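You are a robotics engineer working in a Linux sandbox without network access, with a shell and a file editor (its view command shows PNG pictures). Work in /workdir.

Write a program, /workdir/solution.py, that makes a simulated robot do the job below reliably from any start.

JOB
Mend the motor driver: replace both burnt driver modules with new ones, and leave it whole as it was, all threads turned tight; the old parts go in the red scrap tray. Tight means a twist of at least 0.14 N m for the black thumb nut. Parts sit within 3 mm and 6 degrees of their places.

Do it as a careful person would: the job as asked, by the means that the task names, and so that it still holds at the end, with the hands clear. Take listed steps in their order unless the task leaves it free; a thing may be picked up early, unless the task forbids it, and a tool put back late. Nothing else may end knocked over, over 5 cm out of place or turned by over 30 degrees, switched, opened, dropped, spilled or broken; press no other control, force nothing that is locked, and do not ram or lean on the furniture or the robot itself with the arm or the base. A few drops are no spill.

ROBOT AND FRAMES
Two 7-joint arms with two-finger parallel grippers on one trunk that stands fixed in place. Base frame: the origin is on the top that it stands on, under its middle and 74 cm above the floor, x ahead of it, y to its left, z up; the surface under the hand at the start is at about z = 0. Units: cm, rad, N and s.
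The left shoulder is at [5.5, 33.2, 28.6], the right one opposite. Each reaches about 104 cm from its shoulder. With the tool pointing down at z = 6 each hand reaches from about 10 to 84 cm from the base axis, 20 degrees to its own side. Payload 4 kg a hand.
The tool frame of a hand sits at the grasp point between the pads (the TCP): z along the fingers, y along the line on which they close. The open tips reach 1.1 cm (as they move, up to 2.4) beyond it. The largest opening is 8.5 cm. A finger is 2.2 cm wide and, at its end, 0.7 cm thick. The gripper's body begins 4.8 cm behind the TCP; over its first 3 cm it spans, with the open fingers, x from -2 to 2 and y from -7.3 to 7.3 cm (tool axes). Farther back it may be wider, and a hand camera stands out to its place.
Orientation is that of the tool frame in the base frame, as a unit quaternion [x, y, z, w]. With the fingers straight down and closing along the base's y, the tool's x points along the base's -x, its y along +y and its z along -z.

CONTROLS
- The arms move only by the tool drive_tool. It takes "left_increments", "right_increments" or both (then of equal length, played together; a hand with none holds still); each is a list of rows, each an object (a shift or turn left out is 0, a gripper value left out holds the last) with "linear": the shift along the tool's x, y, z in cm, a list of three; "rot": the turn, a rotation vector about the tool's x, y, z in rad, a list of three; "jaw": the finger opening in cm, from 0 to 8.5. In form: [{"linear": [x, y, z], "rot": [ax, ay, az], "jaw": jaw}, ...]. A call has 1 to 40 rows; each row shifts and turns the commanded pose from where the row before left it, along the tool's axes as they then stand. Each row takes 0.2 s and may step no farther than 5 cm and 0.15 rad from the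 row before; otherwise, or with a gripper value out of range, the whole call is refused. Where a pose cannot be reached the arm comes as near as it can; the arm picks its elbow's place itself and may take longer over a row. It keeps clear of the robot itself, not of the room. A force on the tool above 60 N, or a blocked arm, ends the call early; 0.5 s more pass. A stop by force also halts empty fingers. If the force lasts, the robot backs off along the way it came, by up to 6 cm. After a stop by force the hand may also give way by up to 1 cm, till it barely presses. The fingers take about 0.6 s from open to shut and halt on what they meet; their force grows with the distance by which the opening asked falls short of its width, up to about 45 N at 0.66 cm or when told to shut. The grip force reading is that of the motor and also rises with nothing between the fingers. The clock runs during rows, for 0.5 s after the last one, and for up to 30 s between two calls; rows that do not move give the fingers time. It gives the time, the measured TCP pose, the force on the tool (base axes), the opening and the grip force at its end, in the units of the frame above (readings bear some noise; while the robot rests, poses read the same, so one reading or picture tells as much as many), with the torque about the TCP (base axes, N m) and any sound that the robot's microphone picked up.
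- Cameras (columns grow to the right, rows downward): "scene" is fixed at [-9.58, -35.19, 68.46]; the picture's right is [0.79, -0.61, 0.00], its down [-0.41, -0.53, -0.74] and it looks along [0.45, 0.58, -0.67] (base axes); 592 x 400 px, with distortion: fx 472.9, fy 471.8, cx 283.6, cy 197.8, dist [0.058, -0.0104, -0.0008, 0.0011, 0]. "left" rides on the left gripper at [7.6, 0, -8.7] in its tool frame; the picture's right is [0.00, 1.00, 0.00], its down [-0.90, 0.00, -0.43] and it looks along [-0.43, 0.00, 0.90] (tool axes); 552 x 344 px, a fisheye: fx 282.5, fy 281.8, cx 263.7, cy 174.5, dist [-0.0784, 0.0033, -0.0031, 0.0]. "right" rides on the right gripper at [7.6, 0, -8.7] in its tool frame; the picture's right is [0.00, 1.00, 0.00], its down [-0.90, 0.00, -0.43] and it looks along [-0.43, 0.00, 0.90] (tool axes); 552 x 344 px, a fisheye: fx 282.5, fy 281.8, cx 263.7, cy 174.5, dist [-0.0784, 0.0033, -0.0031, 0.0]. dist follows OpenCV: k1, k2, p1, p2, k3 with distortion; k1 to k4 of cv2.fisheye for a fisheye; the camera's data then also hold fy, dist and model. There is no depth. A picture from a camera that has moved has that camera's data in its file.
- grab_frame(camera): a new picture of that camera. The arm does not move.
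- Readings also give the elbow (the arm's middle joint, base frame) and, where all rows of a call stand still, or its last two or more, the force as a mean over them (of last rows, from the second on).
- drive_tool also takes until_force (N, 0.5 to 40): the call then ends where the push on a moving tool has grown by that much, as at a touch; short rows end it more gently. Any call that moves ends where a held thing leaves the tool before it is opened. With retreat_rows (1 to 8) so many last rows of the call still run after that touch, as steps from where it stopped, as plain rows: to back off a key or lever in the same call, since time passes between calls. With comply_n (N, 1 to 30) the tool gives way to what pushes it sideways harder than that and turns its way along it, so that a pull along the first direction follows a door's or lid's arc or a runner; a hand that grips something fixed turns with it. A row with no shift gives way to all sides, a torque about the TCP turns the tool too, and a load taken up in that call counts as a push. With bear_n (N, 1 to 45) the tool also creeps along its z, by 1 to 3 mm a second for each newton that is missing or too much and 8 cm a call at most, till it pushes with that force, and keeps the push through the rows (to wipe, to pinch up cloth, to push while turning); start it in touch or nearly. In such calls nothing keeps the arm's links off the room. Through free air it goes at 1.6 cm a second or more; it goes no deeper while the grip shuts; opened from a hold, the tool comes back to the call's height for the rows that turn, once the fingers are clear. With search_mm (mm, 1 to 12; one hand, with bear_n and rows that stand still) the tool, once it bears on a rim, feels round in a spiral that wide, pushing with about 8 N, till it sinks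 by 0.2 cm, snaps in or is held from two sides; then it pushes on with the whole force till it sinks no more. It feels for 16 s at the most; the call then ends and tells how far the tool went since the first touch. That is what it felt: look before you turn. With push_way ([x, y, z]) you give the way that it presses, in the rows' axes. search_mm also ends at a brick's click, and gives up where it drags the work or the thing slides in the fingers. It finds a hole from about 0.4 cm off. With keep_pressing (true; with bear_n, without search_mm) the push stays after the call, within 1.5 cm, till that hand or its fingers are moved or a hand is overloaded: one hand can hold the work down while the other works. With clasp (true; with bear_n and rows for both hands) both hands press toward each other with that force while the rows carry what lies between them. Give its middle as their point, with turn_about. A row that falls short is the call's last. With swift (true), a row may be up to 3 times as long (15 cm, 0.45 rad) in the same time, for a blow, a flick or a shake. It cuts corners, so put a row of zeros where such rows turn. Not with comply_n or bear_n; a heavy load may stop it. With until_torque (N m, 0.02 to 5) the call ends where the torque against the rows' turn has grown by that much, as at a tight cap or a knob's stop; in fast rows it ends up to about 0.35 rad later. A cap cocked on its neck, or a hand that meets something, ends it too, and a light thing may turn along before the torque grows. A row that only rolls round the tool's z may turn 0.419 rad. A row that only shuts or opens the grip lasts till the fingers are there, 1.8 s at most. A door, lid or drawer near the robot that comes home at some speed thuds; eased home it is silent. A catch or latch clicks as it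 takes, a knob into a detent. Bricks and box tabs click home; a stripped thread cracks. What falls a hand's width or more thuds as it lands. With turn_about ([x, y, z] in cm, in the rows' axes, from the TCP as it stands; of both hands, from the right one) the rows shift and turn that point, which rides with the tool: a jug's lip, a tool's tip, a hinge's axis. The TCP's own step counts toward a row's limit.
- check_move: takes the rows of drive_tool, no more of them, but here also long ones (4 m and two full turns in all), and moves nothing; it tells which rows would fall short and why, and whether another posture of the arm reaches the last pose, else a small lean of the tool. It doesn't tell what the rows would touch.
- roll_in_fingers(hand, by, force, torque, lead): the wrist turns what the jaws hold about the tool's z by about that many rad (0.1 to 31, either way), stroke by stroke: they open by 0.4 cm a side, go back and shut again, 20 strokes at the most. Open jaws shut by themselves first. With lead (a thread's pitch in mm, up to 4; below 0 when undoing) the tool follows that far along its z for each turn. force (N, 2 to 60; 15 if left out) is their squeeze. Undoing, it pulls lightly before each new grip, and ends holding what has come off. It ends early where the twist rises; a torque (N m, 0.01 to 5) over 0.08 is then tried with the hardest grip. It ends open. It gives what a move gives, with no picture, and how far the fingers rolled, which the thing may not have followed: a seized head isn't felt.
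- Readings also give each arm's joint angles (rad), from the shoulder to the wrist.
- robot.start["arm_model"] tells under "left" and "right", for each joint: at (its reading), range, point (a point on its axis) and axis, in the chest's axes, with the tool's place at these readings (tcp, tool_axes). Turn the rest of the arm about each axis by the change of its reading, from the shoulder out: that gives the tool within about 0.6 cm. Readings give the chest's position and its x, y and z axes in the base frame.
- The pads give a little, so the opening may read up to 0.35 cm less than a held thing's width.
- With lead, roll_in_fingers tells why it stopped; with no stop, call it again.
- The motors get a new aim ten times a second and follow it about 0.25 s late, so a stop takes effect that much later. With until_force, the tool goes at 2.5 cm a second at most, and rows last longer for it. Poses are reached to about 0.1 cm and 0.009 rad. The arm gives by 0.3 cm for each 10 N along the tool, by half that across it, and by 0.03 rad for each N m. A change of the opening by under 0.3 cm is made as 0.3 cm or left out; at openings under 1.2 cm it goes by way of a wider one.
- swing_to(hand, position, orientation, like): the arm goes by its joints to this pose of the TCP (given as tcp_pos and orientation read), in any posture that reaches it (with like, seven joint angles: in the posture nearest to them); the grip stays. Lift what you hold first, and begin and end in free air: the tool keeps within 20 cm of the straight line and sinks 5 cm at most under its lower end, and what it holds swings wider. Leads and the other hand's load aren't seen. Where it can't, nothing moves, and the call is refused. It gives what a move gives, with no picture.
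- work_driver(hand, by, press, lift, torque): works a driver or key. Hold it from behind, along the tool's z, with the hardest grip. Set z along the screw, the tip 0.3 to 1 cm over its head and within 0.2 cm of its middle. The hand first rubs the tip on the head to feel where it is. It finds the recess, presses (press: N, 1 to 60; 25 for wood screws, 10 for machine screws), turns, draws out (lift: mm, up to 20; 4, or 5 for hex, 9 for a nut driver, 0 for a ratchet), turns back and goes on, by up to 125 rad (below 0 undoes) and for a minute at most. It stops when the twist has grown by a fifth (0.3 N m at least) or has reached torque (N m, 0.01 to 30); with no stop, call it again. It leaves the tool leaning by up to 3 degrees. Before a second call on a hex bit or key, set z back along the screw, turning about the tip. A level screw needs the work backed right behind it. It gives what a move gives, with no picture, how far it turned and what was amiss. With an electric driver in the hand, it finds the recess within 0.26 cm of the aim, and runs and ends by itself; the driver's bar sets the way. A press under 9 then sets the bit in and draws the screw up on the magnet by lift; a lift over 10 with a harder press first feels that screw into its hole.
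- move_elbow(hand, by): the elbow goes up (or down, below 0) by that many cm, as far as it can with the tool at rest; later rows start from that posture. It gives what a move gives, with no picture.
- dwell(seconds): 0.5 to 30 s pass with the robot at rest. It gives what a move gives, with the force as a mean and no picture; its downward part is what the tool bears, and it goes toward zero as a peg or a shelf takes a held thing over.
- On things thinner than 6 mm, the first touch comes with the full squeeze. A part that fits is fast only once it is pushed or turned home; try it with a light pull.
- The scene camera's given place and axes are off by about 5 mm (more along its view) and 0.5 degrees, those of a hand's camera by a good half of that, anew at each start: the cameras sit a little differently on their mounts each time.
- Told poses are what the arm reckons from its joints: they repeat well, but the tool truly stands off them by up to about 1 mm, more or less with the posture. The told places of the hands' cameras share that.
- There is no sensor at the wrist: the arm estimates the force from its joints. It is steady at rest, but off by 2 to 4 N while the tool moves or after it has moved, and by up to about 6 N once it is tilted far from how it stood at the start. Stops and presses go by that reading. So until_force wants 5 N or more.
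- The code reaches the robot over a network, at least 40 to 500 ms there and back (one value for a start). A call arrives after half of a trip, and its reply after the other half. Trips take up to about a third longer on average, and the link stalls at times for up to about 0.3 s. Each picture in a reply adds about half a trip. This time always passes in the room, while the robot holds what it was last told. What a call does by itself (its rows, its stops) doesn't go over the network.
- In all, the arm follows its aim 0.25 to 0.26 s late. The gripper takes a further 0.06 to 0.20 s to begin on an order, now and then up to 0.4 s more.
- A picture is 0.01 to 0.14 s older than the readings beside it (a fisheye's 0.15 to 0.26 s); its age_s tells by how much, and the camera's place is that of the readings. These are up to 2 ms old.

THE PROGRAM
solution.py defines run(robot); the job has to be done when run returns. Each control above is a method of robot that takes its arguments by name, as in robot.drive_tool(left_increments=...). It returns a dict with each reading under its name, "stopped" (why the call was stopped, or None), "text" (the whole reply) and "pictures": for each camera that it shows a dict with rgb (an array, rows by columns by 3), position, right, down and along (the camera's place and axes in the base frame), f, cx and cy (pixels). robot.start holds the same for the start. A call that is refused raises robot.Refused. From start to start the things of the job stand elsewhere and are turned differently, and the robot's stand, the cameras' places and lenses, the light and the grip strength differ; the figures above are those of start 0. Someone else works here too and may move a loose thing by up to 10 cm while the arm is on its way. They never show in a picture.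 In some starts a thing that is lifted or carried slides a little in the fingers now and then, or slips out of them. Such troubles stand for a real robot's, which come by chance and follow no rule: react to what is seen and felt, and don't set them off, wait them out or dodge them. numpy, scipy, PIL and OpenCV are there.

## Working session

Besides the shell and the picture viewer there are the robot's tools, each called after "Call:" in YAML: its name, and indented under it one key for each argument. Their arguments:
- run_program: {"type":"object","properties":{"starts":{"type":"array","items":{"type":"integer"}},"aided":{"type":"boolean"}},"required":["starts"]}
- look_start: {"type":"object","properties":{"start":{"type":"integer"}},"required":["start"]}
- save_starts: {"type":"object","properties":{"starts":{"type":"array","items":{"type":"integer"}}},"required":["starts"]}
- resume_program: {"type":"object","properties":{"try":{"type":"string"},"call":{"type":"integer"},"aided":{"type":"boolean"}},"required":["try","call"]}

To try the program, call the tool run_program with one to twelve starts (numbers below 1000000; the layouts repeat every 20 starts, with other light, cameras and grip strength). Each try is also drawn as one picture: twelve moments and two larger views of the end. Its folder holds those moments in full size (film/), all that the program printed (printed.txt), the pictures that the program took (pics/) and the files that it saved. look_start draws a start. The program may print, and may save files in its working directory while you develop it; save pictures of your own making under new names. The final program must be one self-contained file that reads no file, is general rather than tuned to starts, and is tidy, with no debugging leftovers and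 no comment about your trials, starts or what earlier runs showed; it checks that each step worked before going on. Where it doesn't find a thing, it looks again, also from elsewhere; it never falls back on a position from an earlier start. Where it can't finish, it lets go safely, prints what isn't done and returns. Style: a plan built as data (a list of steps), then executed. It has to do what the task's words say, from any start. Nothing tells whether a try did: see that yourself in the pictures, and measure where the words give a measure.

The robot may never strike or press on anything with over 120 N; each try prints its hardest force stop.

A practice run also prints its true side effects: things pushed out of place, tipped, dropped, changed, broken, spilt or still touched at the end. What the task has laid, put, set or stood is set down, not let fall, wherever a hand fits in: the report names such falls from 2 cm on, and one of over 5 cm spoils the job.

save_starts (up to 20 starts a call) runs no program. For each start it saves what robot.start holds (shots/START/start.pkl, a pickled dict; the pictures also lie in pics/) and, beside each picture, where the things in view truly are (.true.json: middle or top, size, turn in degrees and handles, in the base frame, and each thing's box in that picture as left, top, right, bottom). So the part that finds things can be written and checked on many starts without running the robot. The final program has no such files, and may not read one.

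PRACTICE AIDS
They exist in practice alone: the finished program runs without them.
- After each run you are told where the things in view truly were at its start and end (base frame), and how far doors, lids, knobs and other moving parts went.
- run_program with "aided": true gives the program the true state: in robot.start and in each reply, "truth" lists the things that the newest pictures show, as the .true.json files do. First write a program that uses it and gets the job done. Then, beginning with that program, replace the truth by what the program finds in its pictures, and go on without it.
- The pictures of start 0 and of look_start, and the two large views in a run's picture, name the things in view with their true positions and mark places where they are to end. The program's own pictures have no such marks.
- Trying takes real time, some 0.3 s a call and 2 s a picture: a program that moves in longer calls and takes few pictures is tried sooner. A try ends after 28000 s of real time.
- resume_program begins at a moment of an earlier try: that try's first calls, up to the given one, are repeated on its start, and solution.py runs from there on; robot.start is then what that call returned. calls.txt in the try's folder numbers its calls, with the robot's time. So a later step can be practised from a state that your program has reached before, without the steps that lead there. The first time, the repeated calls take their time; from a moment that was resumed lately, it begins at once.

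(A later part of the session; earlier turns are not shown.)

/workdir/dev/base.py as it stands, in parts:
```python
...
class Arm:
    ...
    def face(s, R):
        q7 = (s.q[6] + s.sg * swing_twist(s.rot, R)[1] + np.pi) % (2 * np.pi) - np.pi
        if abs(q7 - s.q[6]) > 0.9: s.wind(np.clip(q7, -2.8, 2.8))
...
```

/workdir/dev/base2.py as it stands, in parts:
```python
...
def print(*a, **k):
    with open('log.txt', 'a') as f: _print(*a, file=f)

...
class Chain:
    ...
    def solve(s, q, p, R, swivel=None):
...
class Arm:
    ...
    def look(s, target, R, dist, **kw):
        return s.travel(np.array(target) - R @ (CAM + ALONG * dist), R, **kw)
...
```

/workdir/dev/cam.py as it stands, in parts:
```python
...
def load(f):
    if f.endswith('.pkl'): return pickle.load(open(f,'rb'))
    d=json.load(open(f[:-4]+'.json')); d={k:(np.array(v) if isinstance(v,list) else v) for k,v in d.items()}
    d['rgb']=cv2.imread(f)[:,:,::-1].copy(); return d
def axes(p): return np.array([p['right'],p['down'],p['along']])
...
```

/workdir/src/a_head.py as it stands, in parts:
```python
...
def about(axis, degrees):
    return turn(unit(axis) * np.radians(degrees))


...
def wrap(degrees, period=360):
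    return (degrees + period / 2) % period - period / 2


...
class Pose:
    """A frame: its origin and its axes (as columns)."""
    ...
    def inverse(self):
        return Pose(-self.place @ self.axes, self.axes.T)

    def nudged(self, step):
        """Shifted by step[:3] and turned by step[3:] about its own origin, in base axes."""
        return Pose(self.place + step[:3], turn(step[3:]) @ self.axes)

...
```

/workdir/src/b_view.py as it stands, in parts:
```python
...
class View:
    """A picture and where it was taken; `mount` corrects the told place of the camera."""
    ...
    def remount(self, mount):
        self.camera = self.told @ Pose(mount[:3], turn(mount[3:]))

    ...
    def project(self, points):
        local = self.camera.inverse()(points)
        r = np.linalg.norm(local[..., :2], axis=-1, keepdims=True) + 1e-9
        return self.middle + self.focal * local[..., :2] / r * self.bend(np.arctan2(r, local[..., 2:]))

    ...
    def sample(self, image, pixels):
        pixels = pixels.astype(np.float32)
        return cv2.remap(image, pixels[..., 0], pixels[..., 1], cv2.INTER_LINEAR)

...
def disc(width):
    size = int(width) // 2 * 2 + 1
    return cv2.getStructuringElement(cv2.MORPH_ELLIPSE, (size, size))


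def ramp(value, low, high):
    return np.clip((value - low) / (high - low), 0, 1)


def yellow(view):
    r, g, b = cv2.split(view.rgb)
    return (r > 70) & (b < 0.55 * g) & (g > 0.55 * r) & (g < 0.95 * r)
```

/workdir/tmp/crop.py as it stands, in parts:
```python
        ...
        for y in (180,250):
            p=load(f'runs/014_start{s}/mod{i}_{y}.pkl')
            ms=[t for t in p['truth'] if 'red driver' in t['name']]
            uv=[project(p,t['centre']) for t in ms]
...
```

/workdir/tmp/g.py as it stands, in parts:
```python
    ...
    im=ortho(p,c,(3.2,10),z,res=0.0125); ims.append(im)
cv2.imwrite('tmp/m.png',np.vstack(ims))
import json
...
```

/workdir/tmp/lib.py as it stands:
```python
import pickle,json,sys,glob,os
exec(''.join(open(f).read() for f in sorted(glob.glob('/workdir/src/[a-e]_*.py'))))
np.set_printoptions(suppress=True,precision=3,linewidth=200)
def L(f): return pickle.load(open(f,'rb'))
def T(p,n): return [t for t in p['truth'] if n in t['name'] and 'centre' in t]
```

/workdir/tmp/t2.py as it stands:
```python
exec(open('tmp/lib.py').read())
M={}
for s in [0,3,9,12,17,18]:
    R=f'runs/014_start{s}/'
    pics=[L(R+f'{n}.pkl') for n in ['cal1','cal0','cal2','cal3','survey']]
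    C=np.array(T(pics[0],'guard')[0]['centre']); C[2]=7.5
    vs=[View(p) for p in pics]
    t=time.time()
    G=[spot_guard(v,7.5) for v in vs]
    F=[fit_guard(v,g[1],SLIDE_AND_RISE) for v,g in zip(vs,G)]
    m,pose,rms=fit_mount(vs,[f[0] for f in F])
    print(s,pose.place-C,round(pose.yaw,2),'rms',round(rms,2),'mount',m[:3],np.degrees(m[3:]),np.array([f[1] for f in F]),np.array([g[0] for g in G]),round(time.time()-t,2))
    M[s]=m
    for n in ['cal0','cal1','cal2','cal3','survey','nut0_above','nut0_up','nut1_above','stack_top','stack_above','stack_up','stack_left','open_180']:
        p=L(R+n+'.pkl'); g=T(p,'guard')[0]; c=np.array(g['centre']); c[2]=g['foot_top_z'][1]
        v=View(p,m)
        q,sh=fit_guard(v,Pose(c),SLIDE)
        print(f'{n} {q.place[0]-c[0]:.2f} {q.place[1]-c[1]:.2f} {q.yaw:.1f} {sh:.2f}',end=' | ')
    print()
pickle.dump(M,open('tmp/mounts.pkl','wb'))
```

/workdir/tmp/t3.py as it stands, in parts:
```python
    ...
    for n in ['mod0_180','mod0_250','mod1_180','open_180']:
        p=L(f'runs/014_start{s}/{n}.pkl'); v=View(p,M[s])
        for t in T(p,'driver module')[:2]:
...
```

```bash
cd /workdir; cat > src/c_edges.py <<'EOF'


# ---------------------------------------------------------------- plates, by their edges

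PLATE_HALF = np.array([2.2, 8.6])
GUARD_TOP = 7.5
STUD_Y = 7.8
SLOTS = np.arange(-9, 10) * 0.72
RIM = ([([s * PLATE_HALF[0], y, 0], s * X) for s in (-1, 1) for y in np.linspace(-8, 8, 33)]
       + [([x, s * PLATE_HALF[1], 0], s * Y) for s in (-1, 1) for x in np.linspace(-1.9, 1.9, 20)])
SLOT_RIMS = ([([x, y + s * 0.19, 0], -s * Y) for y in SLOTS for s in (-1, 1) for x in (-1.1, 0, 1.1)]
             + [([s * 1.75, y, 0], -s * X) for y in SLOTS for s in (-1, 1)])
SLIDE, SLIDE_AND_RISE, ANY_WAY = [0, 1, 5], [0, 1, 2, 5], [0, 1, 2, 3, 4, 5]


def spread(numbers, free):
    step = np.zeros(6)
    step[free] = numbers
    return step


class Edges:
    """For marks on a thing (point, outward normal): where the image falls most steeply near each."""

    def __init__(self, view, image, pose, marks, reach):
        points, normals = (np.array(a, float) for a in zip(*marks))
        offsets = np.arange(-reach, reach + 0.01, 0.02)
        pixels = view.project(pose(points[:, None] + normals[:, None] * offsets[:, None]))
        fall = -np.gradient(cv2.GaussianBlur(view.sample(image, pixels), (0, 0), 2.5, sigmaY=0.01), axis=1)
        best, steepest = fall.argmax(axis=1), fall.max(axis=1)
        inside = ((pixels > 2) & (pixels < np.array(image.shape[::-1]) - 3)).all(axis=(1, 2))
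        clear = inside & (best > 0) & (best < len(offsets) - 1) & (steepest > 0.2 * np.median(steepest))
        tangent = view.project(pose(points + 0.05 * np.cross(Z, normals))) - view.project(pose(points))
        across = tangent[:, ::-1] * [1, -1]
        across *= 2 * reach / (across * (pixels[:, -1] - pixels[:, 0])).sum(axis=1, keepdims=True)
        self.view, self.points, self.across = view, points[clear], across[clear]
        self.pixels = pixels[np.arange(len(best)), best][clear]
        self.in_sight = max(inside.sum(), len(marks) / 3)

    def gaps(self, pose):
        return ((self.view.project(pose(self.points)) - self.pixels) * self.across).sum(axis=1)

    def share(self, pose):
        return (np.abs(self.gaps(pose)) < 0.08).sum() / self.in_sight


def fit_edges(view, image, pose, marks, reaches, free):
    """Move a pose till its marks lie on edges of the image; also gives the share that do."""
    for reach in reaches:
        edges = Edges(view, image, pose, marks, reach)
        step = least_squares(lambda v: np.r_[edges.gaps(pose.nudged(spread(v, free))), 0.03 * v],
                             np.zeros(len(free)), loss='cauchy', f_scale=reach / 5).x
        pose = pose.nudged(spread(step, free))
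    return pose, edges.share(pose)


def skyline(view, pose):
    """The marks of a plate's rim under which no wall shows."""
    eye = pose.inverse()(view.camera.place)
    return [(point, normal) for point, normal in RIM if (eye - point) @ normal < 0.3]


def guard_image(view):
    return 2 * view.rgb[..., 0] - view.rgb[..., 2]


def fit_guard(view, guess, free):
    """The slots repeat, so the fit is begun at several places along the guard."""
    image, marks = guard_image(view), skyline(view, guess) + SLOT_RIMS
    starts = [guess @ Pose([0, y, 0]) for y in np.arange(-0.75, 0.8, 0.25)]
    return max((fit_edges(view, image, start, marks, (0.34, 0.34, 0.25, 0.16), free) for start in starts),
               key=lambda fit: fit[1])


def spot_guard(view, z):
    """The yellow patch most like the guard: how unlike it is, and its pose."""
    patches = view.patches(yellow(view), z, gap=0.9)
    return min([(abs(length - 17.5) + abs(width - 4.7), pose) for pose, length, width, _ in patches]
               + [(np.inf, None)], key=lambda patch: patch[0])


def fit_mount(views, poses):
    """The camera's true seat on the hand: the one with which all views agree on the guard's pose."""
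    start = Pose([*poses[0].place[:2], GUARD_TOP], about(Z, poses[0].yaw))
    numbers = np.zeros(9)

    def guard(numbers):
        for view in views:
            view.remount(numbers[:6])
        return start.nudged(spread(numbers[6:], SLIDE))

    def gaps(numbers):
        pose = guard(numbers)
        return np.concatenate([seen.gaps(pose) for seen in edges])

    for softness in (0.3, 0.05, 0.03):
        edges = [Edges(view, guard_image(view), pose, skyline(view, pose) + SLOT_RIMS, 0.2)
                 for view, pose in zip(views, poses)]
        numbers = least_squares(gaps, numbers, loss='soft_l1', f_scale=softness, x_scale='jac').x
        poses = [guard(numbers)] * len(views)
    return numbers[:6], poses[0], min(seen.share(poses[0]) for seen in edges)
EOF
sed -i 's/ANY_WAY/SLIDE_AND_RISE/' tmp/t2.py; time python3 tmp/t2.py
```

```text
0 [-0.027 -0.009  0.   ] -0.07 rms 0.81 mount [-0.028 -0.152  0.181] [ 0.197  0.097 -0.06 ] [0.893 0.844 0.934 0.911 0.941] [0.2 0.2 0.1 0.1 0.5] 0.98
cal0 -0.03 -0.00 -0.1 0.89 | cal1 -0.03 -0.01 -0.0 0.89 | cal2 -0.03 -0.01 -0.1 0.93 | cal3 -0.02 -0.01 -0.1 0.91 | survey -0.03 -0.01 0.0 0.94 | nut0_above 0.01 -0.02 -0.1 0.93 | nut0_up -0.00 -0.09 -0.0 0.88 | nut1_above -0.01 -0.07 -0.1 0.94 | stack_top -0.04 0.04 0.0 1.00 | stack_above -0.06 0.04 0.0 1.00 | stack_up -0.03 -0.07 0.2 1.00 | stack_left -0.03 -0.08 -0.0 1.00 | open_180 -0.05 -0.09 0.0 1.00 | 
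3 [-0.05   0.025  0.   ] 0.01 rms 0.85 mount [-0.015 -0.049  0.298] [-0.321 -0.052 -0.219] [0.893 0.898 0.938 0.915 0.946] [0.1 0.  0.2 0.2 0.6] 0.9
cal0 -0.04 0.04 0.1 0.90 | cal1 -0.06 -0.01 0.0 0.90 | cal2 -0.03 0.03 -0.1 0.94 | cal3 -0.07 0.04 -0.0 0.91 | survey -0.05 0.02 0.2 0.95 | nut0_above -0.02 0.70 -0.1 0.91 | nut0_up -0.06 0.06 0.3 0.89 | nut1_above 0.01 0.07 0.2 0.94 | stack_top -0.01 0.00 -0.3 1.00 | stack_above -0.00 0.00 -0.3 0.99 | stack_up -0.07 -0.05 0.1 1.00 | stack_left -0.06 -0.04 0.2 1.00 | open_180 -0.07 0.01 0.2 1.00 | 
9 [-0.01 -0.    0.  ] -0.03 rms 0.72 mount [-0.073 -0.076  0.119] [-0.57  -0.078 -0.072] [0.893 0.898 0.934 0.915 0.941] [0.4 0.4 0.4 0.3 0.5] 0.89
cal0 0.03 0.03 0.0 0.90 | cal1 -0.03 0.00 0.0 0.89 | cal2 -0.02 -0.01 -0.1 0.93 | cal3 0.00 -0.00 -0.1 0.91 | survey -0.02 -0.02 0.2 0.94 | nut0_above 0.00 0.01 -0.1 0.88 | nut0_up -0.07 -0.09 0.0 0.90 | nut1_above -0.07 -0.11 -0.1 0.94 | stack_top -0.01 -0.17 0.2 1.00 | stack_above 0.02 -0.09 0.1 1.00 | stack_up -0.01 -0.04 0.0 0.99 | stack_left -0.02 -0.08 -0.1 1.00 | open_180 0.05 -0.09 0.0 1.00 | 
12 [-0.042  0.024  0.   ] -0.04 rms 0.8 mount [ 0.255  0.154 -0.69 ] [-0.184 -0.415 -0.077] [0.893 0.893 0.938 0.934 0.946] [1.6 1.4 1.5 1.4 0.8] 1.09
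cal0 -0.06 0.04 -0.1 0.90 | cal1 -0.04 0.02 -0.1 0.89 | cal2 -0.04 0.02 -0.1 0.94 | cal3 -0.03 0.03 0.0 0.93 | survey -0.05 0.02 0.1 0.95 | nut0_above -0.02 0.04 -0.0 0.83 | nut0_up -0.03 0.07 0.0 0.88 | nut1_above -0.04 0.08 0.0 0.94 | stack_top -0.09 -0.05 0.1 1.00 | stack_above -0.08 0.01 0.0 0.99 | stack_up -0.03 -0.02 0.0 0.87 | stack_left -0.07 0.02 0.1 1.00 | open_180 -0.09 0.04 0.1 1.00 | 
17 [0.095 0.038 0.   ] -0.1 rms 0.85 mount [-0.057 -0.021 -0.62 ] [-0.228 -0.316 -0.072] [0.898 0.902 0.934 0.926 0.937] [1.1   0.8   1.1   1.1   0.111] 0.98
cal0 0.10 0.06 -0.1 0.90 | cal1 0.09 0.03 -0.1 0.90 | cal2 0.10 0.04 -0.2 0.93 | cal3 0.09 0.04 -0.2 0.93 | survey 0.09 0.03 0.1 0.94 | nut0_above 0.08 -0.72 -0.1 0.88 | nut0_up 0.16 0.06 -0.5 0.89 | nut1_above 0.14 0.07 -0.4 0.94 | stack_top 0.14 -0.02 -0.3 1.00 | stack_above 0.14 -0.03 -0.4 0.99 | stack_up 0.10 0.05 -0.4 0.91 | stack_left 0.09 0.02 -0.0 1.00 | open_180 0.07 -0.01 0.0 1.00 | 
18 [0.031 0.071 0.   ] 0.08 rms 0.79 mount [ 0.346 -0.312  0.001] [-0.437  0.03   0.161] [0.893 0.898 0.934 0.919 0.946] [0.4   0.561 0.4   0.3   0.4  ] 0.9
cal0 0.05 0.10 0.0 0.90 | cal1 0.04 0.07 -0.0 0.89 | cal2 0.01 0.06 0.0 0.93 | cal3 0.04 0.06 0.0 0.92 | survey 0.03 0.06 0.3 0.94 | nut0_above 0.02 0.08 -0.0 0.89 | nut0_up 0.03 0.06 -0.0 0.91 | nut1_above -0.00 0.00 0.0 0.94 | stack_top 0.05 0.02 0.4 1.00 | stack_above 0.02 0.03 0.4 1.00 | stack_up -0.04 0.00 0.2 1.00 | stack_left 0.01 0.10 0.1 1.00 | open_180 0.05 0.03 0.1 1.00 | 
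real	0m12.900s
user	0m13.502s
sys	0m0.452s
```

```bash
cd /workdir; cat > src/d_solids.py <<'EOF'


# ---------------------------------------------------------------- small parts, by drawing and comparing

RED, PALE, DARK, BLANK = (255, 0, 0), (0, 255, 0), (0, 0, 255), (0, 0, 0)


class Prism:
    """A convex upright solid: an outline between two heights, and how its top and the rest look."""

    def __init__(self, outline, low, high, top, rest):
        n = len(outline)
        self.corners = np.array([[x, y, z] for z in (low, high) for x, y in outline])
        self.faces = [list(range(n, 2 * n)), list(range(n - 1, -1, -1))]
        self.faces += [[i, (i + 1) % n, (i + 1) % n + n, i + n] for i in range(n)]
        self.looks = [top] + [rest] * (n + 1)
        a, b, c = (self.corners[[face[k] for face in self.faces]] for k in range(3))
        self.anchors, self.normals, self.levels = a, np.cross(b - a, c - b), (low, high)


def box(half_x, half_y, low, high, top, rest, y=0.0):
    return Prism([(-half_x, y - half_y), (half_x, y - half_y), (half_x, y + half_y), (-half_x, y + half_y)],
                 low, high, top, rest)


# A module's origin is the middle of its board; its label points along -y.
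MODULE = [box(0.95, 0.3, -1.08, -0.08, DARK, DARK), box(1.05, 1.4, -0.08, 0.08, RED, RED),
          box(0.63, 0.63, 0.08, 0.55, PALE, BLANK, y=0.2)]
NUT = [Prism([(np.cos(a), np.sin(a)) for a in np.arange(16) * np.pi / 8], -0.7, 0.7, RED, RED)]


def module_looks(rgb):
    r, g, b = cv2.split(rgb)
    red = ramp((r - np.maximum(g, b)) / (r + 40), 0.03, 0.27)
    grey = cv2.GaussianBlur(g, (0, 0), 1)
    pale = ramp(grey, 115, 150) * ramp((b - r) / (b + 1), 0.1, 0.22)
    return np.dstack([np.minimum(cv2.morphologyEx(red, cv2.MORPH_CLOSE, disc(5)), 1 - pale), pale,
                      1 - ramp(rgb.max(axis=2), 80, 120)])


def nut_looks(rgb):
    vivid = 3 * rgb.max(axis=2) - 2 * rgb.min(axis=2)
    ground = np.percentile(vivid, 70)
    return np.dstack([1 - ramp(vivid, 0.35 * ground, 0.6 * ground), np.ones_like(vivid), np.ones_like(vivid)])


class Window:
    """The part of a view around some points, to compare with drawings of a solid."""
    FINE = 4

    def __init__(self, view, points, radius, looks):
        around = np.reshape(points, (-1, 1, 3)) + radius * np.vstack([view.camera.axes.T[:2], -view.camera.axes.T[:2]])
        pixels = view.project(around).reshape(-1, 2)
        size = np.array(view.rgb.shape[1::-1])
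        self.view = view
        self.low = np.clip(pixels.min(axis=0), 0, size - 8).astype(int)
        high = np.clip(pixels.max(axis=0), self.low + 8, size).astype(int)
        self.seen = looks(view.rgb[self.low[1]:high[1], self.low[0]:high[0]])

    def draw(self, solid, poses):
        height, width = self.seen.shape[:2]
        canvas = np.zeros((height * self.FINE, width * self.FINE, 3), np.uint8)
        for pose in poses:
            eye = pose.inverse()(self.view.camera.place)
            for prism in sorted(solid, key=lambda p: -abs(np.clip(eye[2], *p.levels) - eye[2])):
                pixels = (self.view.project(pose(prism.corners)) - self.low + 0.5) * self.FINE - 0.5
                facing = ((eye - prism.anchors) * prism.normals).sum(axis=1) > 0
                for k in np.flatnonzero(facing):
                    cv2.fillConvexPoly(canvas, np.int32(pixels[prism.faces[k]] * 16), prism.looks[k], shift=4)
        return cv2.GaussianBlur(cv2.resize(canvas, (width, height), interpolation=cv2.INTER_AREA) / 255, (0, 0), 0.8)

    def misses(self, solid, poses):
        """The first look must match both ways; the others only where the drawing has them."""
        drawn = self.draw(solid, poses)
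        return np.r_[(drawn[..., 0] - self.seen[..., 0]).ravel(), 0.7 * (drawn[..., 1:] * (1 - self.seen[..., 1:])).ravel()]


def mismatch(windows, solid, poses):
    """How badly the drawings fit: 0 is exact, 1 is no better than drawing nothing."""
    wrong = sum((window.misses(solid, poses) ** 2).sum() for window in windows)
    return wrong / (sum((window.seen[..., 0] ** 2).sum() for window in windows) + 1)


def fit_solid(windows, solid, pose, free, seats=(Pose([0, 0, 0]),), rounds=8):
    """Move a pose, with a solid at each of its seats, till the drawings match the windows."""
    def misses(numbers):
        moved = pose.nudged(spread(numbers, free))
        return np.concatenate([window.misses(solid, [moved @ seat for seat in seats]) for window in windows])

    lever = 1 + max(np.linalg.norm(seat.place[:2]) for seat in seats)
    probes = np.diag([0.05 if k < 3 else 0.05 / lever for k in free])
    for _ in range(rounds):
        slopes = np.array([misses(probe) - misses(-probe) for probe in probes]) / 2
        step = np.linalg.solve(slopes @ slopes.T + 0.01 * np.eye(len(free)), -slopes @ misses(0 * probes[0]))
        pose = pose.nudged(spread(np.clip(step, -4, 4) @ probes, free))
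        if np.abs(step).max() < 0.1:
            break
    return pose, mismatch(windows, solid, [pose @ seat for seat in seats])
EOF
cat > tmp/t4.py <<'EOF'
exec(open('tmp/lib.py').read())
M=L('tmp/mounts.pkl')
RESTS=[np.eye(3),about(X,180),about(X,42),about(X,-42),about(Y,84),about(Y,-84)]
ims=[]
def show(w,solid,poses,txt):
    h,wd=w.seen.shape[:2]
    rgb=w.view.rgb[w.low[1]:w.low[1]+h,w.low[0]:w.low[0]+wd]
    im=np.hstack([rgb,w.seen*255,w.draw(solid,poses)*255]).astype(np.uint8)[:,:,::-1]
    im=cv2.resize(np.ascontiguousarray(im),(405,135),interpolation=cv2.INTER_CUBIC); cv2.putText(im,txt,(2,12),0,0.4,(0,255,255),1); ims.append(im)
for s in M:
  for i in (0,1):
    ps=[L(f'runs/014_start{s}/mod{i}_{y}.pkl') for y in (180,250)]; vs=[View(p,M[s]) for p in ps]
    t=min(T(ps[0],'red driver'),key=lambda t:np.linalg.norm(vs[0].project(t['centre'])-vs[0].middle))
    c=np.array(t['centre'])+[0.15,-0.1,0.2]
    t0=time.time()
    ws=[Window(v,c,2.4,module_looks) for v in vs]
    res=[]
    for k,R in enumerate(RESTS):
        starts=sorted([Pose(c,about(Z,a)@R) for a in range(0,360,20)],key=lambda P:mismatch(ws,MODULE,[P]))[:4]
        res+=[(fit_solid(ws,MODULE,P,SLIDE_AND_RISE),k) for P in starts]
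    res.sort(key=lambda r:r[0][1])
    (P,e),k=res[0]
    other=[(round(r[0][1],3),r[1],round(r[0][0].yaw)) for r in res if r[1]!=k or abs(wrap(r[0][0].yaw-P.yaw))>20][:2]
    one=[fit_solid([w],MODULE,P,SLIDE)[0] for w in ws]
    print(s,i,'rest',k,'err',P([0,0,-0.25])-t['centre'],'low',min(P(p.corners)[:,2].min() for p in MODULE).round(2),round(P.yaw,1),t['yaw'],t['tilt'],round(e,3),other,[ (o.place-P.place)[:2] for o in one],round(time.time()-t0,1))
    for w in ws: show(w,MODULE,[P],f'{s} {i}')
cv2.imwrite('tmp/m.png',np.vstack([np.hstack(ims[i:i+4]) for i in range(0,len(ims),4)]))
EOF
time python3 tmp/t4.py
```

```text
0 0 rest 0 err [ 0.023 -0.025  0.147] low 1.12 177.7 178.0 0 0.079 [(np.float64(0.335), 0, -2), (np.float64(0.422), 2, -175)] [array([ 0.014, -0.011]), array([-0.009,  0.014])] 1.7
0 1 rest 1 err [-0.02  -0.09  -0.083] low -0.08 85.6 86.0 180 0.175 [(np.float64(0.175), 1, -94), (np.float64(0.175), 1, -94)] [array([-0.009,  0.008]), array([ 0.007, -0.01 ])] 1.7
3 0 rest 0 err [-0.022  0.047  0.096] low 1.07 -79.2 -79.0 0 0.101 [(np.float64(0.231), 2, 101), (np.float64(0.233), 2, 102)] [array([ 0.024, -0.009]), array([-0.021,  0.011])] 1.8
3 1 rest 0 err [-0.057  0.07   0.041] low 0.01 -140.0 -140.0 0 0.073 [(np.float64(0.35), 0, 42), (np.float64(0.351), 0, 41)] [array([-0.011, -0.009]), array([0.014, 0.012])] 1.8
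9 0 rest 0 err [ 0.041 -0.005  0.16 ] low 0.13 -76.1 -76.0 0 0.089 [(np.float64(0.241), 2, 103), (np.float64(0.241), 2, 105)] [array([-0.046, -0.03 ]), array([0.034, 0.029])] 1.7
9 1 rest 0 err [ 0.048 -0.059  0.058] low 0.03 -39.2 -39.0 0 0.089 [(np.float64(0.224), 2, 142), (np.float64(0.224), 2, 141)] [array([-0.022, -0.028]), array([0.027, 0.035])] 1.7
12 0 rest 0 err [0.003 0.03  0.092] low 1.06 -89.4 -90.0 0 0.07 [(np.float64(0.252), 2, 88), (np.float64(0.253), 2, 89)] [array([ 0.007, -0.01 ]), array([-0.006,  0.007])] 1.7
12 1 rest 0 err [-0.024  0.047  0.079] low 0.05 87.4 87.0 0 0.08 [(np.float64(0.421), 2, 81), (np.float64(0.484), 1, 88)] [array([-0.021, -0.017]), array([0.015, 0.022])] 1.8
17 0 rest 3 err [ 0.021  0.012 -0.016] low -0.03 89.6 90.0 42 0.126 [(np.float64(0.301), 2, -91), (np.float64(0.302), 2, -91)] [array([-0.005, -0.002]), array([0.001, 0.   ])] 1.8
17 1 rest 2 err [ 0.006 -0.036 -0.002] low -0.02 -101.8 -101.0 42 0.13 [(np.float64(0.232), 3, 79), (np.float64(0.232), 3, 80)] [array([-0.019, -0.004]), array([0.01 , 0.005])] 1.8
18 0 rest 0 err [0.075 0.032 0.077] low 1.05 174.7 175.0 0 0.082 [(np.float64(0.356), 0, -5), (np.float64(0.437), 2, -176)] [array([ 0.006, -0.007]), array([-0.004,  0.008])] 1.8
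18 1 rest 0 err [0.02  0.055 0.031] low 0.0 46.2 46.0 0 0.076 [(np.float64(0.452), 3, 62), (np.float64(0.453), 3, 63)] [array([-0.002, -0.004]), array([0.004, 0.002])] 1.9
real	0m21.825s
user	0m21.706s
sys	0m0.149s
```

View /workdir/tmp/m.png

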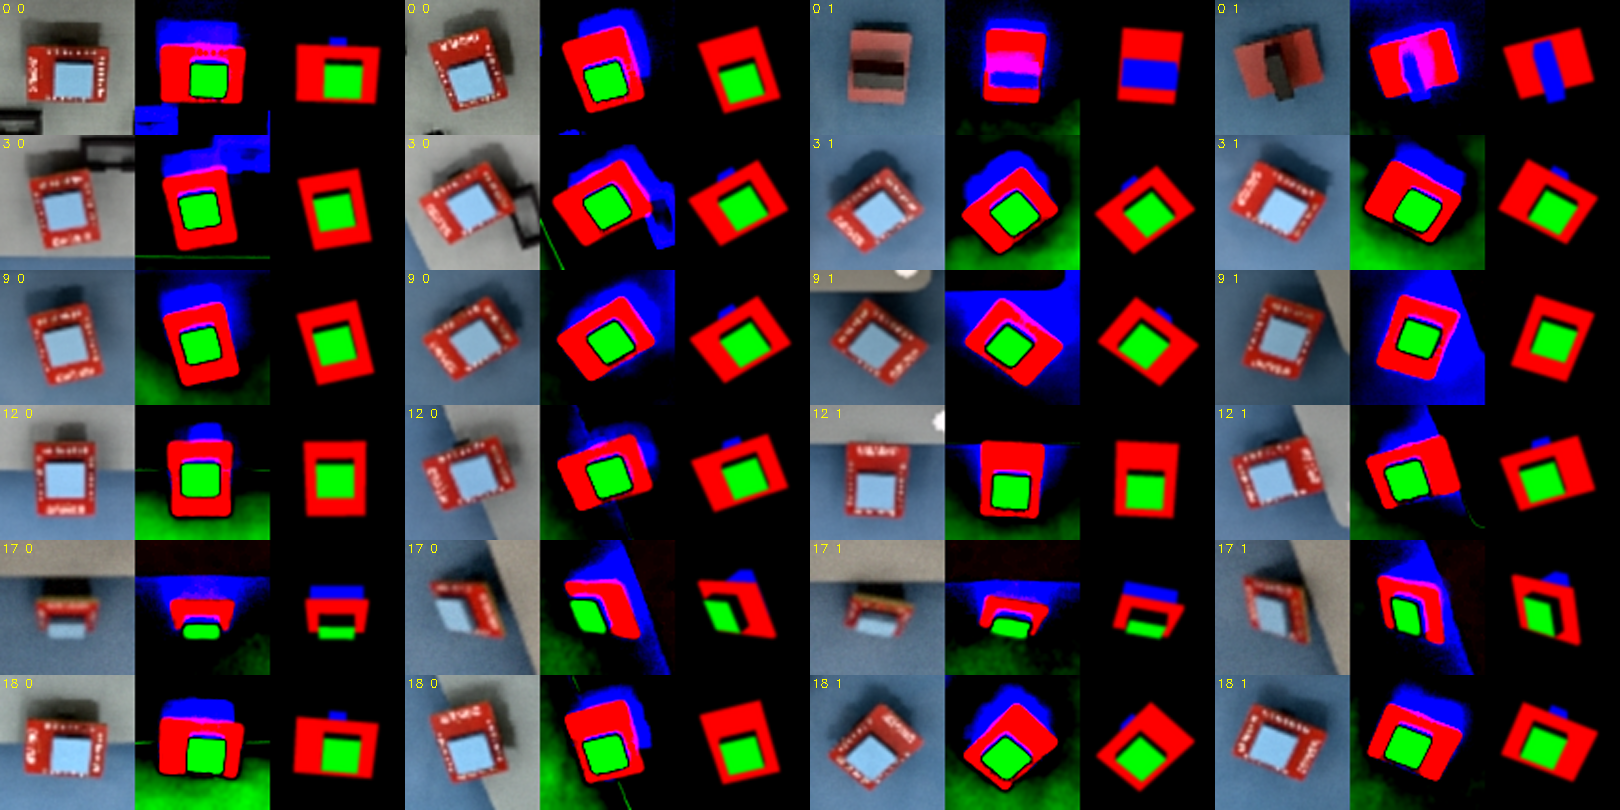

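```bash
cd /workdir; python3 - <<'EOF'
import re
p='src/c_edges.py'; s=open(p).read()
s=s.replace('''SLIDE, SLIDE_AND_RISE, ANY_WAY = [0, 1, 5], [0, 1, 2, 5], [0, 1, 2, 3, 4, 5]


def spread(numbers, free):
    step = np.zeros(6)
    step[free] = numbers
    return step
''','''

# The ways in which a fit may move a thing: rows of (shift, turn) in base axes.
ANY_WAY = np.eye(6)
SLIDE, SLIDE_AND_RISE = ANY_WAY[[0, 1, 5]], ANY_WAY[[0, 1, 2, 5]]


def between_fingers(tool):
    x, y, z = tool.axes.T
    return np.array([[*x, 0, 0, 0], [*z, 0, 0, 0], [0, 0, 0, *y]])
''').replace('spread(v, free)','v @ free').replace('spread(step, free)','step @ free').replace('spread(numbers[6:], SLIDE)','numbers[6:] @ SLIDE')
s=s.replace('''def fit_guard(view, guess, free):
    """The slots repeat, so the fit is begun at several places along the guard."""
    image, marks = guard_image(view), skyline(view, guess) + SLOT_RIMS
    starts = [guess @ Pose([0, y, 0]) for y in np.arange(-0.75, 0.8, 0.25)]
''','''def fit_guard(view, guess, free, doubt=0.75):
    """The slots repeat, so the fit is begun at several places along the guard."""
    image, marks = guard_image(view), skyline(view, guess) + SLOT_RIMS
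    starts = [guess @ Pose([0, y, 0]) for y in np.arange(-doubt, doubt + 0.1, 0.25)]
''')
open(p,'w').write(s)
p='src/d_solids.py'; s=open(p).read()
s=s.replace('spread(numbers, free)','numbers @ free').replace('spread(np.clip(step, -4, 4) @ probes, free)','np.clip(step, -4, 4) @ probes @ free')
s=s.replace('np.diag([0.05 if k < 3 else 0.05 / lever for k in free])','np.diag([0.05 if way[:3].any() else 0.05 / lever for way in free])')
s=s.replace('RED, PALE, DARK, BLANK = (255, 0, 0), (0, 255, 0), (0, 0, 255), (0, 0, 0)','BODY, PALE, DARK, VAGUE = (255, 0, 0), (0, 255, 0), (0, 0, 255), (110, 0, 0)').replace('RED, RED','BODY, BODY').replace('PALE, BLANK','PALE, VAGUE')
s=s.replace('red = ramp((r - np.maximum(g, b)) / (r + 40), 0.03, 0.27)','red = ramp((r - np.maximum(g, b)) / (r + 40), 0.05, 0.3) * ramp(r, 50, 90) * (1 - ramp((g - b) / (r + 40), 0.15, 0.3))')
open(p,'w').write(s)
EOF
python3 tmp/t4.py | cut -c1-130; python3 - <<'EOF'
import pickle
st=pickle.load(open('/workdir/shots/0/start.pkl','rb')); print(st['arm_model']['left']['range'])
EOF
cat > tmp/t5.py <<'EOF'
exec(open('tmp/lib.py').read())
M=L('tmp/mounts.pkl')
ims=[]
def show(w,solid,poses,txt):
    h,wd=w.seen.shape[:2]
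    rgb=w.view.rgb[w.low[1]:w.low[1]+h,w.low[0]:w.low[0]+wd]
    d=w.draw(solid,poses)*255; s=w.seen*255
    if solid is NUT: s=np.dstack([s[...,0]]*3); d[...,1]=s[...,0]
    im=np.hstack([rgb,s,d]).astype(np.uint8)[:,:,::-1]
    im=cv2.resize(np.ascontiguousarray(im),(330,110),interpolation=cv2.INTER_CUBIC); cv2.putText(im,txt,(2,12),0,0.4,(0,255,255),1); ims.append(im)
for s in M:
    p=L(f'runs/014_start{s}/open_180.pkl'); v=View(p,M[s]); c=T(p,'chassis')[0]; site=Pose(np.array(c['centre'])*[1,1,0])
    seats=[Pose([0,y,3.08],about(Z,-90)) for y in (4.5,-1.5)]
    ws=[Window(v,(site@q).place,1.75,module_looks) for q in seats]
    P,e=fit_solid(ws,MODULE,site.nudged(np.array([.2,-.2,0,0,0,.02])),SLIDE,seats)
    print(s,'chassis',P.place-site.place,round(P.yaw,2),c['yaw']+90,round(e,3),[fit_solid([w],MODULE,P@q,SLIDE)[0].place-(P@q).place for w,q in zip(ws,seats)])
    show(ws[0],MODULE,[P@seats[0]],f'{s}')
    for n in ['nut0_above','nut0_left','nut1_left','nut0_up']:
        p=L(f'runs/014_start{s}/{n}.pkl'); v=View(p,M[s])
        t=min(T(p,'nut'),key=lambda t:np.linalg.norm(t['centre'][:2]-p['tcp'][:2])); c=np.array(t['centre'])
        w=Window(v,c,1.8,nut_looks); P,e=fit_solid([w],NUT,Pose(c+[.2,.1,0]),ANY_WAY[:2])
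        print('   ',n,P.place-c,round(e,3),'rel tcp',(P.place-p['tcp'])@p['R']); show(w,NUT,[P],n)
cv2.imwrite('tmp/m.png',np.vstack([np.hstack(ims[i:i+5]) for i in range(0,len(ims),5)]))
EOF
python3 tmp/t5.py
```

```text
0 0 rest 0 err [ 0.002 -0.028  0.108] low 1.08 178.1 178.0 0 0.065 [(np.float64(0.318), 0, -2), (np.float64(0.463), 2, -174)] [arr
0 1 rest 1 err [-0.006 -0.094 -0.069] low -0.07 85.9 86.0 180 0.066 [(np.float64(0.066), 1, -94), (np.float64(0.066), 1, -94)] [ar
3 0 rest 0 err [-0.034  0.046  0.065] low 1.04 -79.2 -79.0 0 0.068 [(np.float64(0.235), 2, 100), (np.float64(0.236), 2, 98)] [arra
3 1 rest 0 err [-0.064  0.066  0.018] low -0.01 -139.8 -140.0 0 0.073 [(np.float64(0.351), 0, 41), (np.float64(0.354), 0, 41)] [ar
9 0 rest 0 err [ 0.032 -0.011  0.131] low 0.1 -76.2 -76.0 0 0.078 [(np.float64(0.239), 2, 104), (np.float64(0.239), 2, 103)] [arra
9 1 rest 0 err [ 0.037 -0.05   0.042] low 0.01 -39.1 -39.0 0 0.084 [(np.float64(0.243), 2, 140), (np.float64(0.243), 2, 141)] [arr
12 0 rest 0 err [-0.001  0.027  0.061] low 1.03 -89.3 -90.0 0 0.069 [(np.float64(0.271), 2, 88), (np.float64(0.271), 2, 89)] [arra
12 1 rest 0 err [-0.023  0.042  0.054] low 0.02 87.2 87.0 0 0.083 [(np.float64(0.456), 3, 93), (np.float64(0.46), 3, 96)] [array([
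17 0 rest 3 err [ 0.003  0.001 -0.037] low -0.05 89.4 90.0 42 0.109 [(np.float64(0.187), 2, -91), (np.float64(0.187), 2, -90)] [ar
17 1 rest 2 err [ 0.011 -0.031  0.033] low 0.02 -101.1 -101.0 42 0.144 [(np.float64(0.38), 3, 80), (np.float64(0.381), 3, 80)] [ar
18 0 rest 0 err [0.062 0.034 0.053] low 1.02 175.2 175.0 0 0.08 [(np.float64(0.343), 0, -5), (np.float64(0.483), 2, -175)] [array(
18 1 rest 0 err [0.013 0.045 0.007] low -0.02 45.8 46.0 0 0.082 [(np.float64(0.441), 3, 58), (np.float64(0.441), 3, 61)] [array([0
[[-3.05433, 3.05433], [-2.19911, 2.19911], [-3.05433, 3.05433], [0.03491, 2.53073], [-3.05433, 3.05433], [-2.04204, 2.04204], [-3.05433, 3.05433]]
0 chassis [-0.034 -0.01   0.   ] 0.08 0.0 0.093 [array([ 0.002, -0.002,  0.   ]), array([-0.,  0.,  0.])]
    nut0_above [0.029 0.274 0.   ] 0.43 rel tcp [-0.27  -0.003  4.79 ]
    nut0_left [-0.031  0.017  0.   ] 0.118 rel tcp [-0.184  0.015 11.15 ]
    nut1_left [-0.084 -0.035  0.   ] 0.117 rel tcp [-0.024  0.001 11.12 ]
    nut0_up [0.216 0.137 0.   ] 0.476 rel tcp [-0.227  0.176  2.1  ]
3 chassis [-0.066  0.056  0.   ] -0.01 0.0 0.077 [array([ 0.002, -0.006,  0.   ]), array([0.001, 0.005, 0.   ])]
    nut0_above [0.018 0.288 0.   ] 0.41 rel tcp [-0.242 -0.018  4.809]
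    nut0_left [-0.051 -0.057  0.   ] 0.151 rel tcp [-0.02  -0.118 11.16 ]
    nut1_left [-0.069 -0.062  0.   ] 0.158 rel tcp [ 0.021 -0.053 11.12 ]
    nut0_up [0.181 0.154 0.   ] 0.533 rel tcp [-0.274  0.222  1.931]
9 chassis [0.017 0.    0.   ] 0.25 0.0 0.088 [array([-0.003, -0.001,  0.   ]), array([0.001, 0.002, 0.   ])]
    nut0_above [0.018 0.257 0.   ] 0.412 rel tcp [-0.277 -0.029  4.82 ]
    nut0_left [-0.108 -0.041  0.   ] 0.19 rel tcp [-0.068  0.079 11.09 ]
    nut1_left [-0.056 -0.025  0.   ] 0.268 rel tcp [-0.158  0.124 11.06 ]
    nut0_up [ 0.058 -0.137  0.   ] 0.449 rel tcp [-0.149 -0.066  2.   ]
12 chassis [-0.052  0.038  0.   ] 0.05 0.0 0.07 [array([-0.002,  0.001,  0.   ]), array([0.001, 0.   , 0.   ])]
    nut0_above [-0.009  0.28   0.   ] 0.419 rel tcp [-0.26  -0.001  4.78 ]
    nut0_left [-0.01  -0.028  0.   ] 0.14 rel tcp [-0.048 -0.114 11.12 ]
    nut1_left [-0.003  0.048  0.   ] 0.149 rel tcp [-0.021 -0.071 11.19 ]
    nut0_up [0.167 0.079 0.   ] 0.489 rel tcp [-0.225  0.114  2.039]
17 chassis [0.145 0.06  0.   ] -0.22 0.0 0.091 [array([0.   , 0.002, 0.   ]), array([-0.002, -0.   ,  0.   ])]
    nut0_above [0.088 0.27  0.   ] 0.429 rel tcp [-0.249 -0.096  4.79 ]
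    nut0_left [0.127 0.072 0.   ] 0.301 rel tcp [-0.177 -0.085 11.089]
    nut1_left [0.12  0.043 0.   ] 0.299 rel tcp [ 0.136 -0.097 11.09 ]
    nut0_up [0.285 0.166 0.   ] 0.442 rel tcp [-0.269  0.182  2.03 ]
18 chassis [0.122 0.003 0.   ] 0.2 0.0 0.075 [array([ 0.   , -0.005,  0.   ]), array([-0.002,  0.006,  0.   ])]
    nut0_above [0.049 0.36  0.   ] 0.385 rel tcp [-0.393 -0.048  4.772]
    nut0_left [0.009 0.033 0.   ] 0.132 rel tcp [-0.001 -0.118 11.16 ]
    nut1_left [0.074 0.04  0.   ] 0.146 rel tcp [-0.026 -0.192 11.15 ]
    nut0_up [0.196 0.096 0.   ] 0.481 rel tcp [-0.159  0.097  1.951]
```

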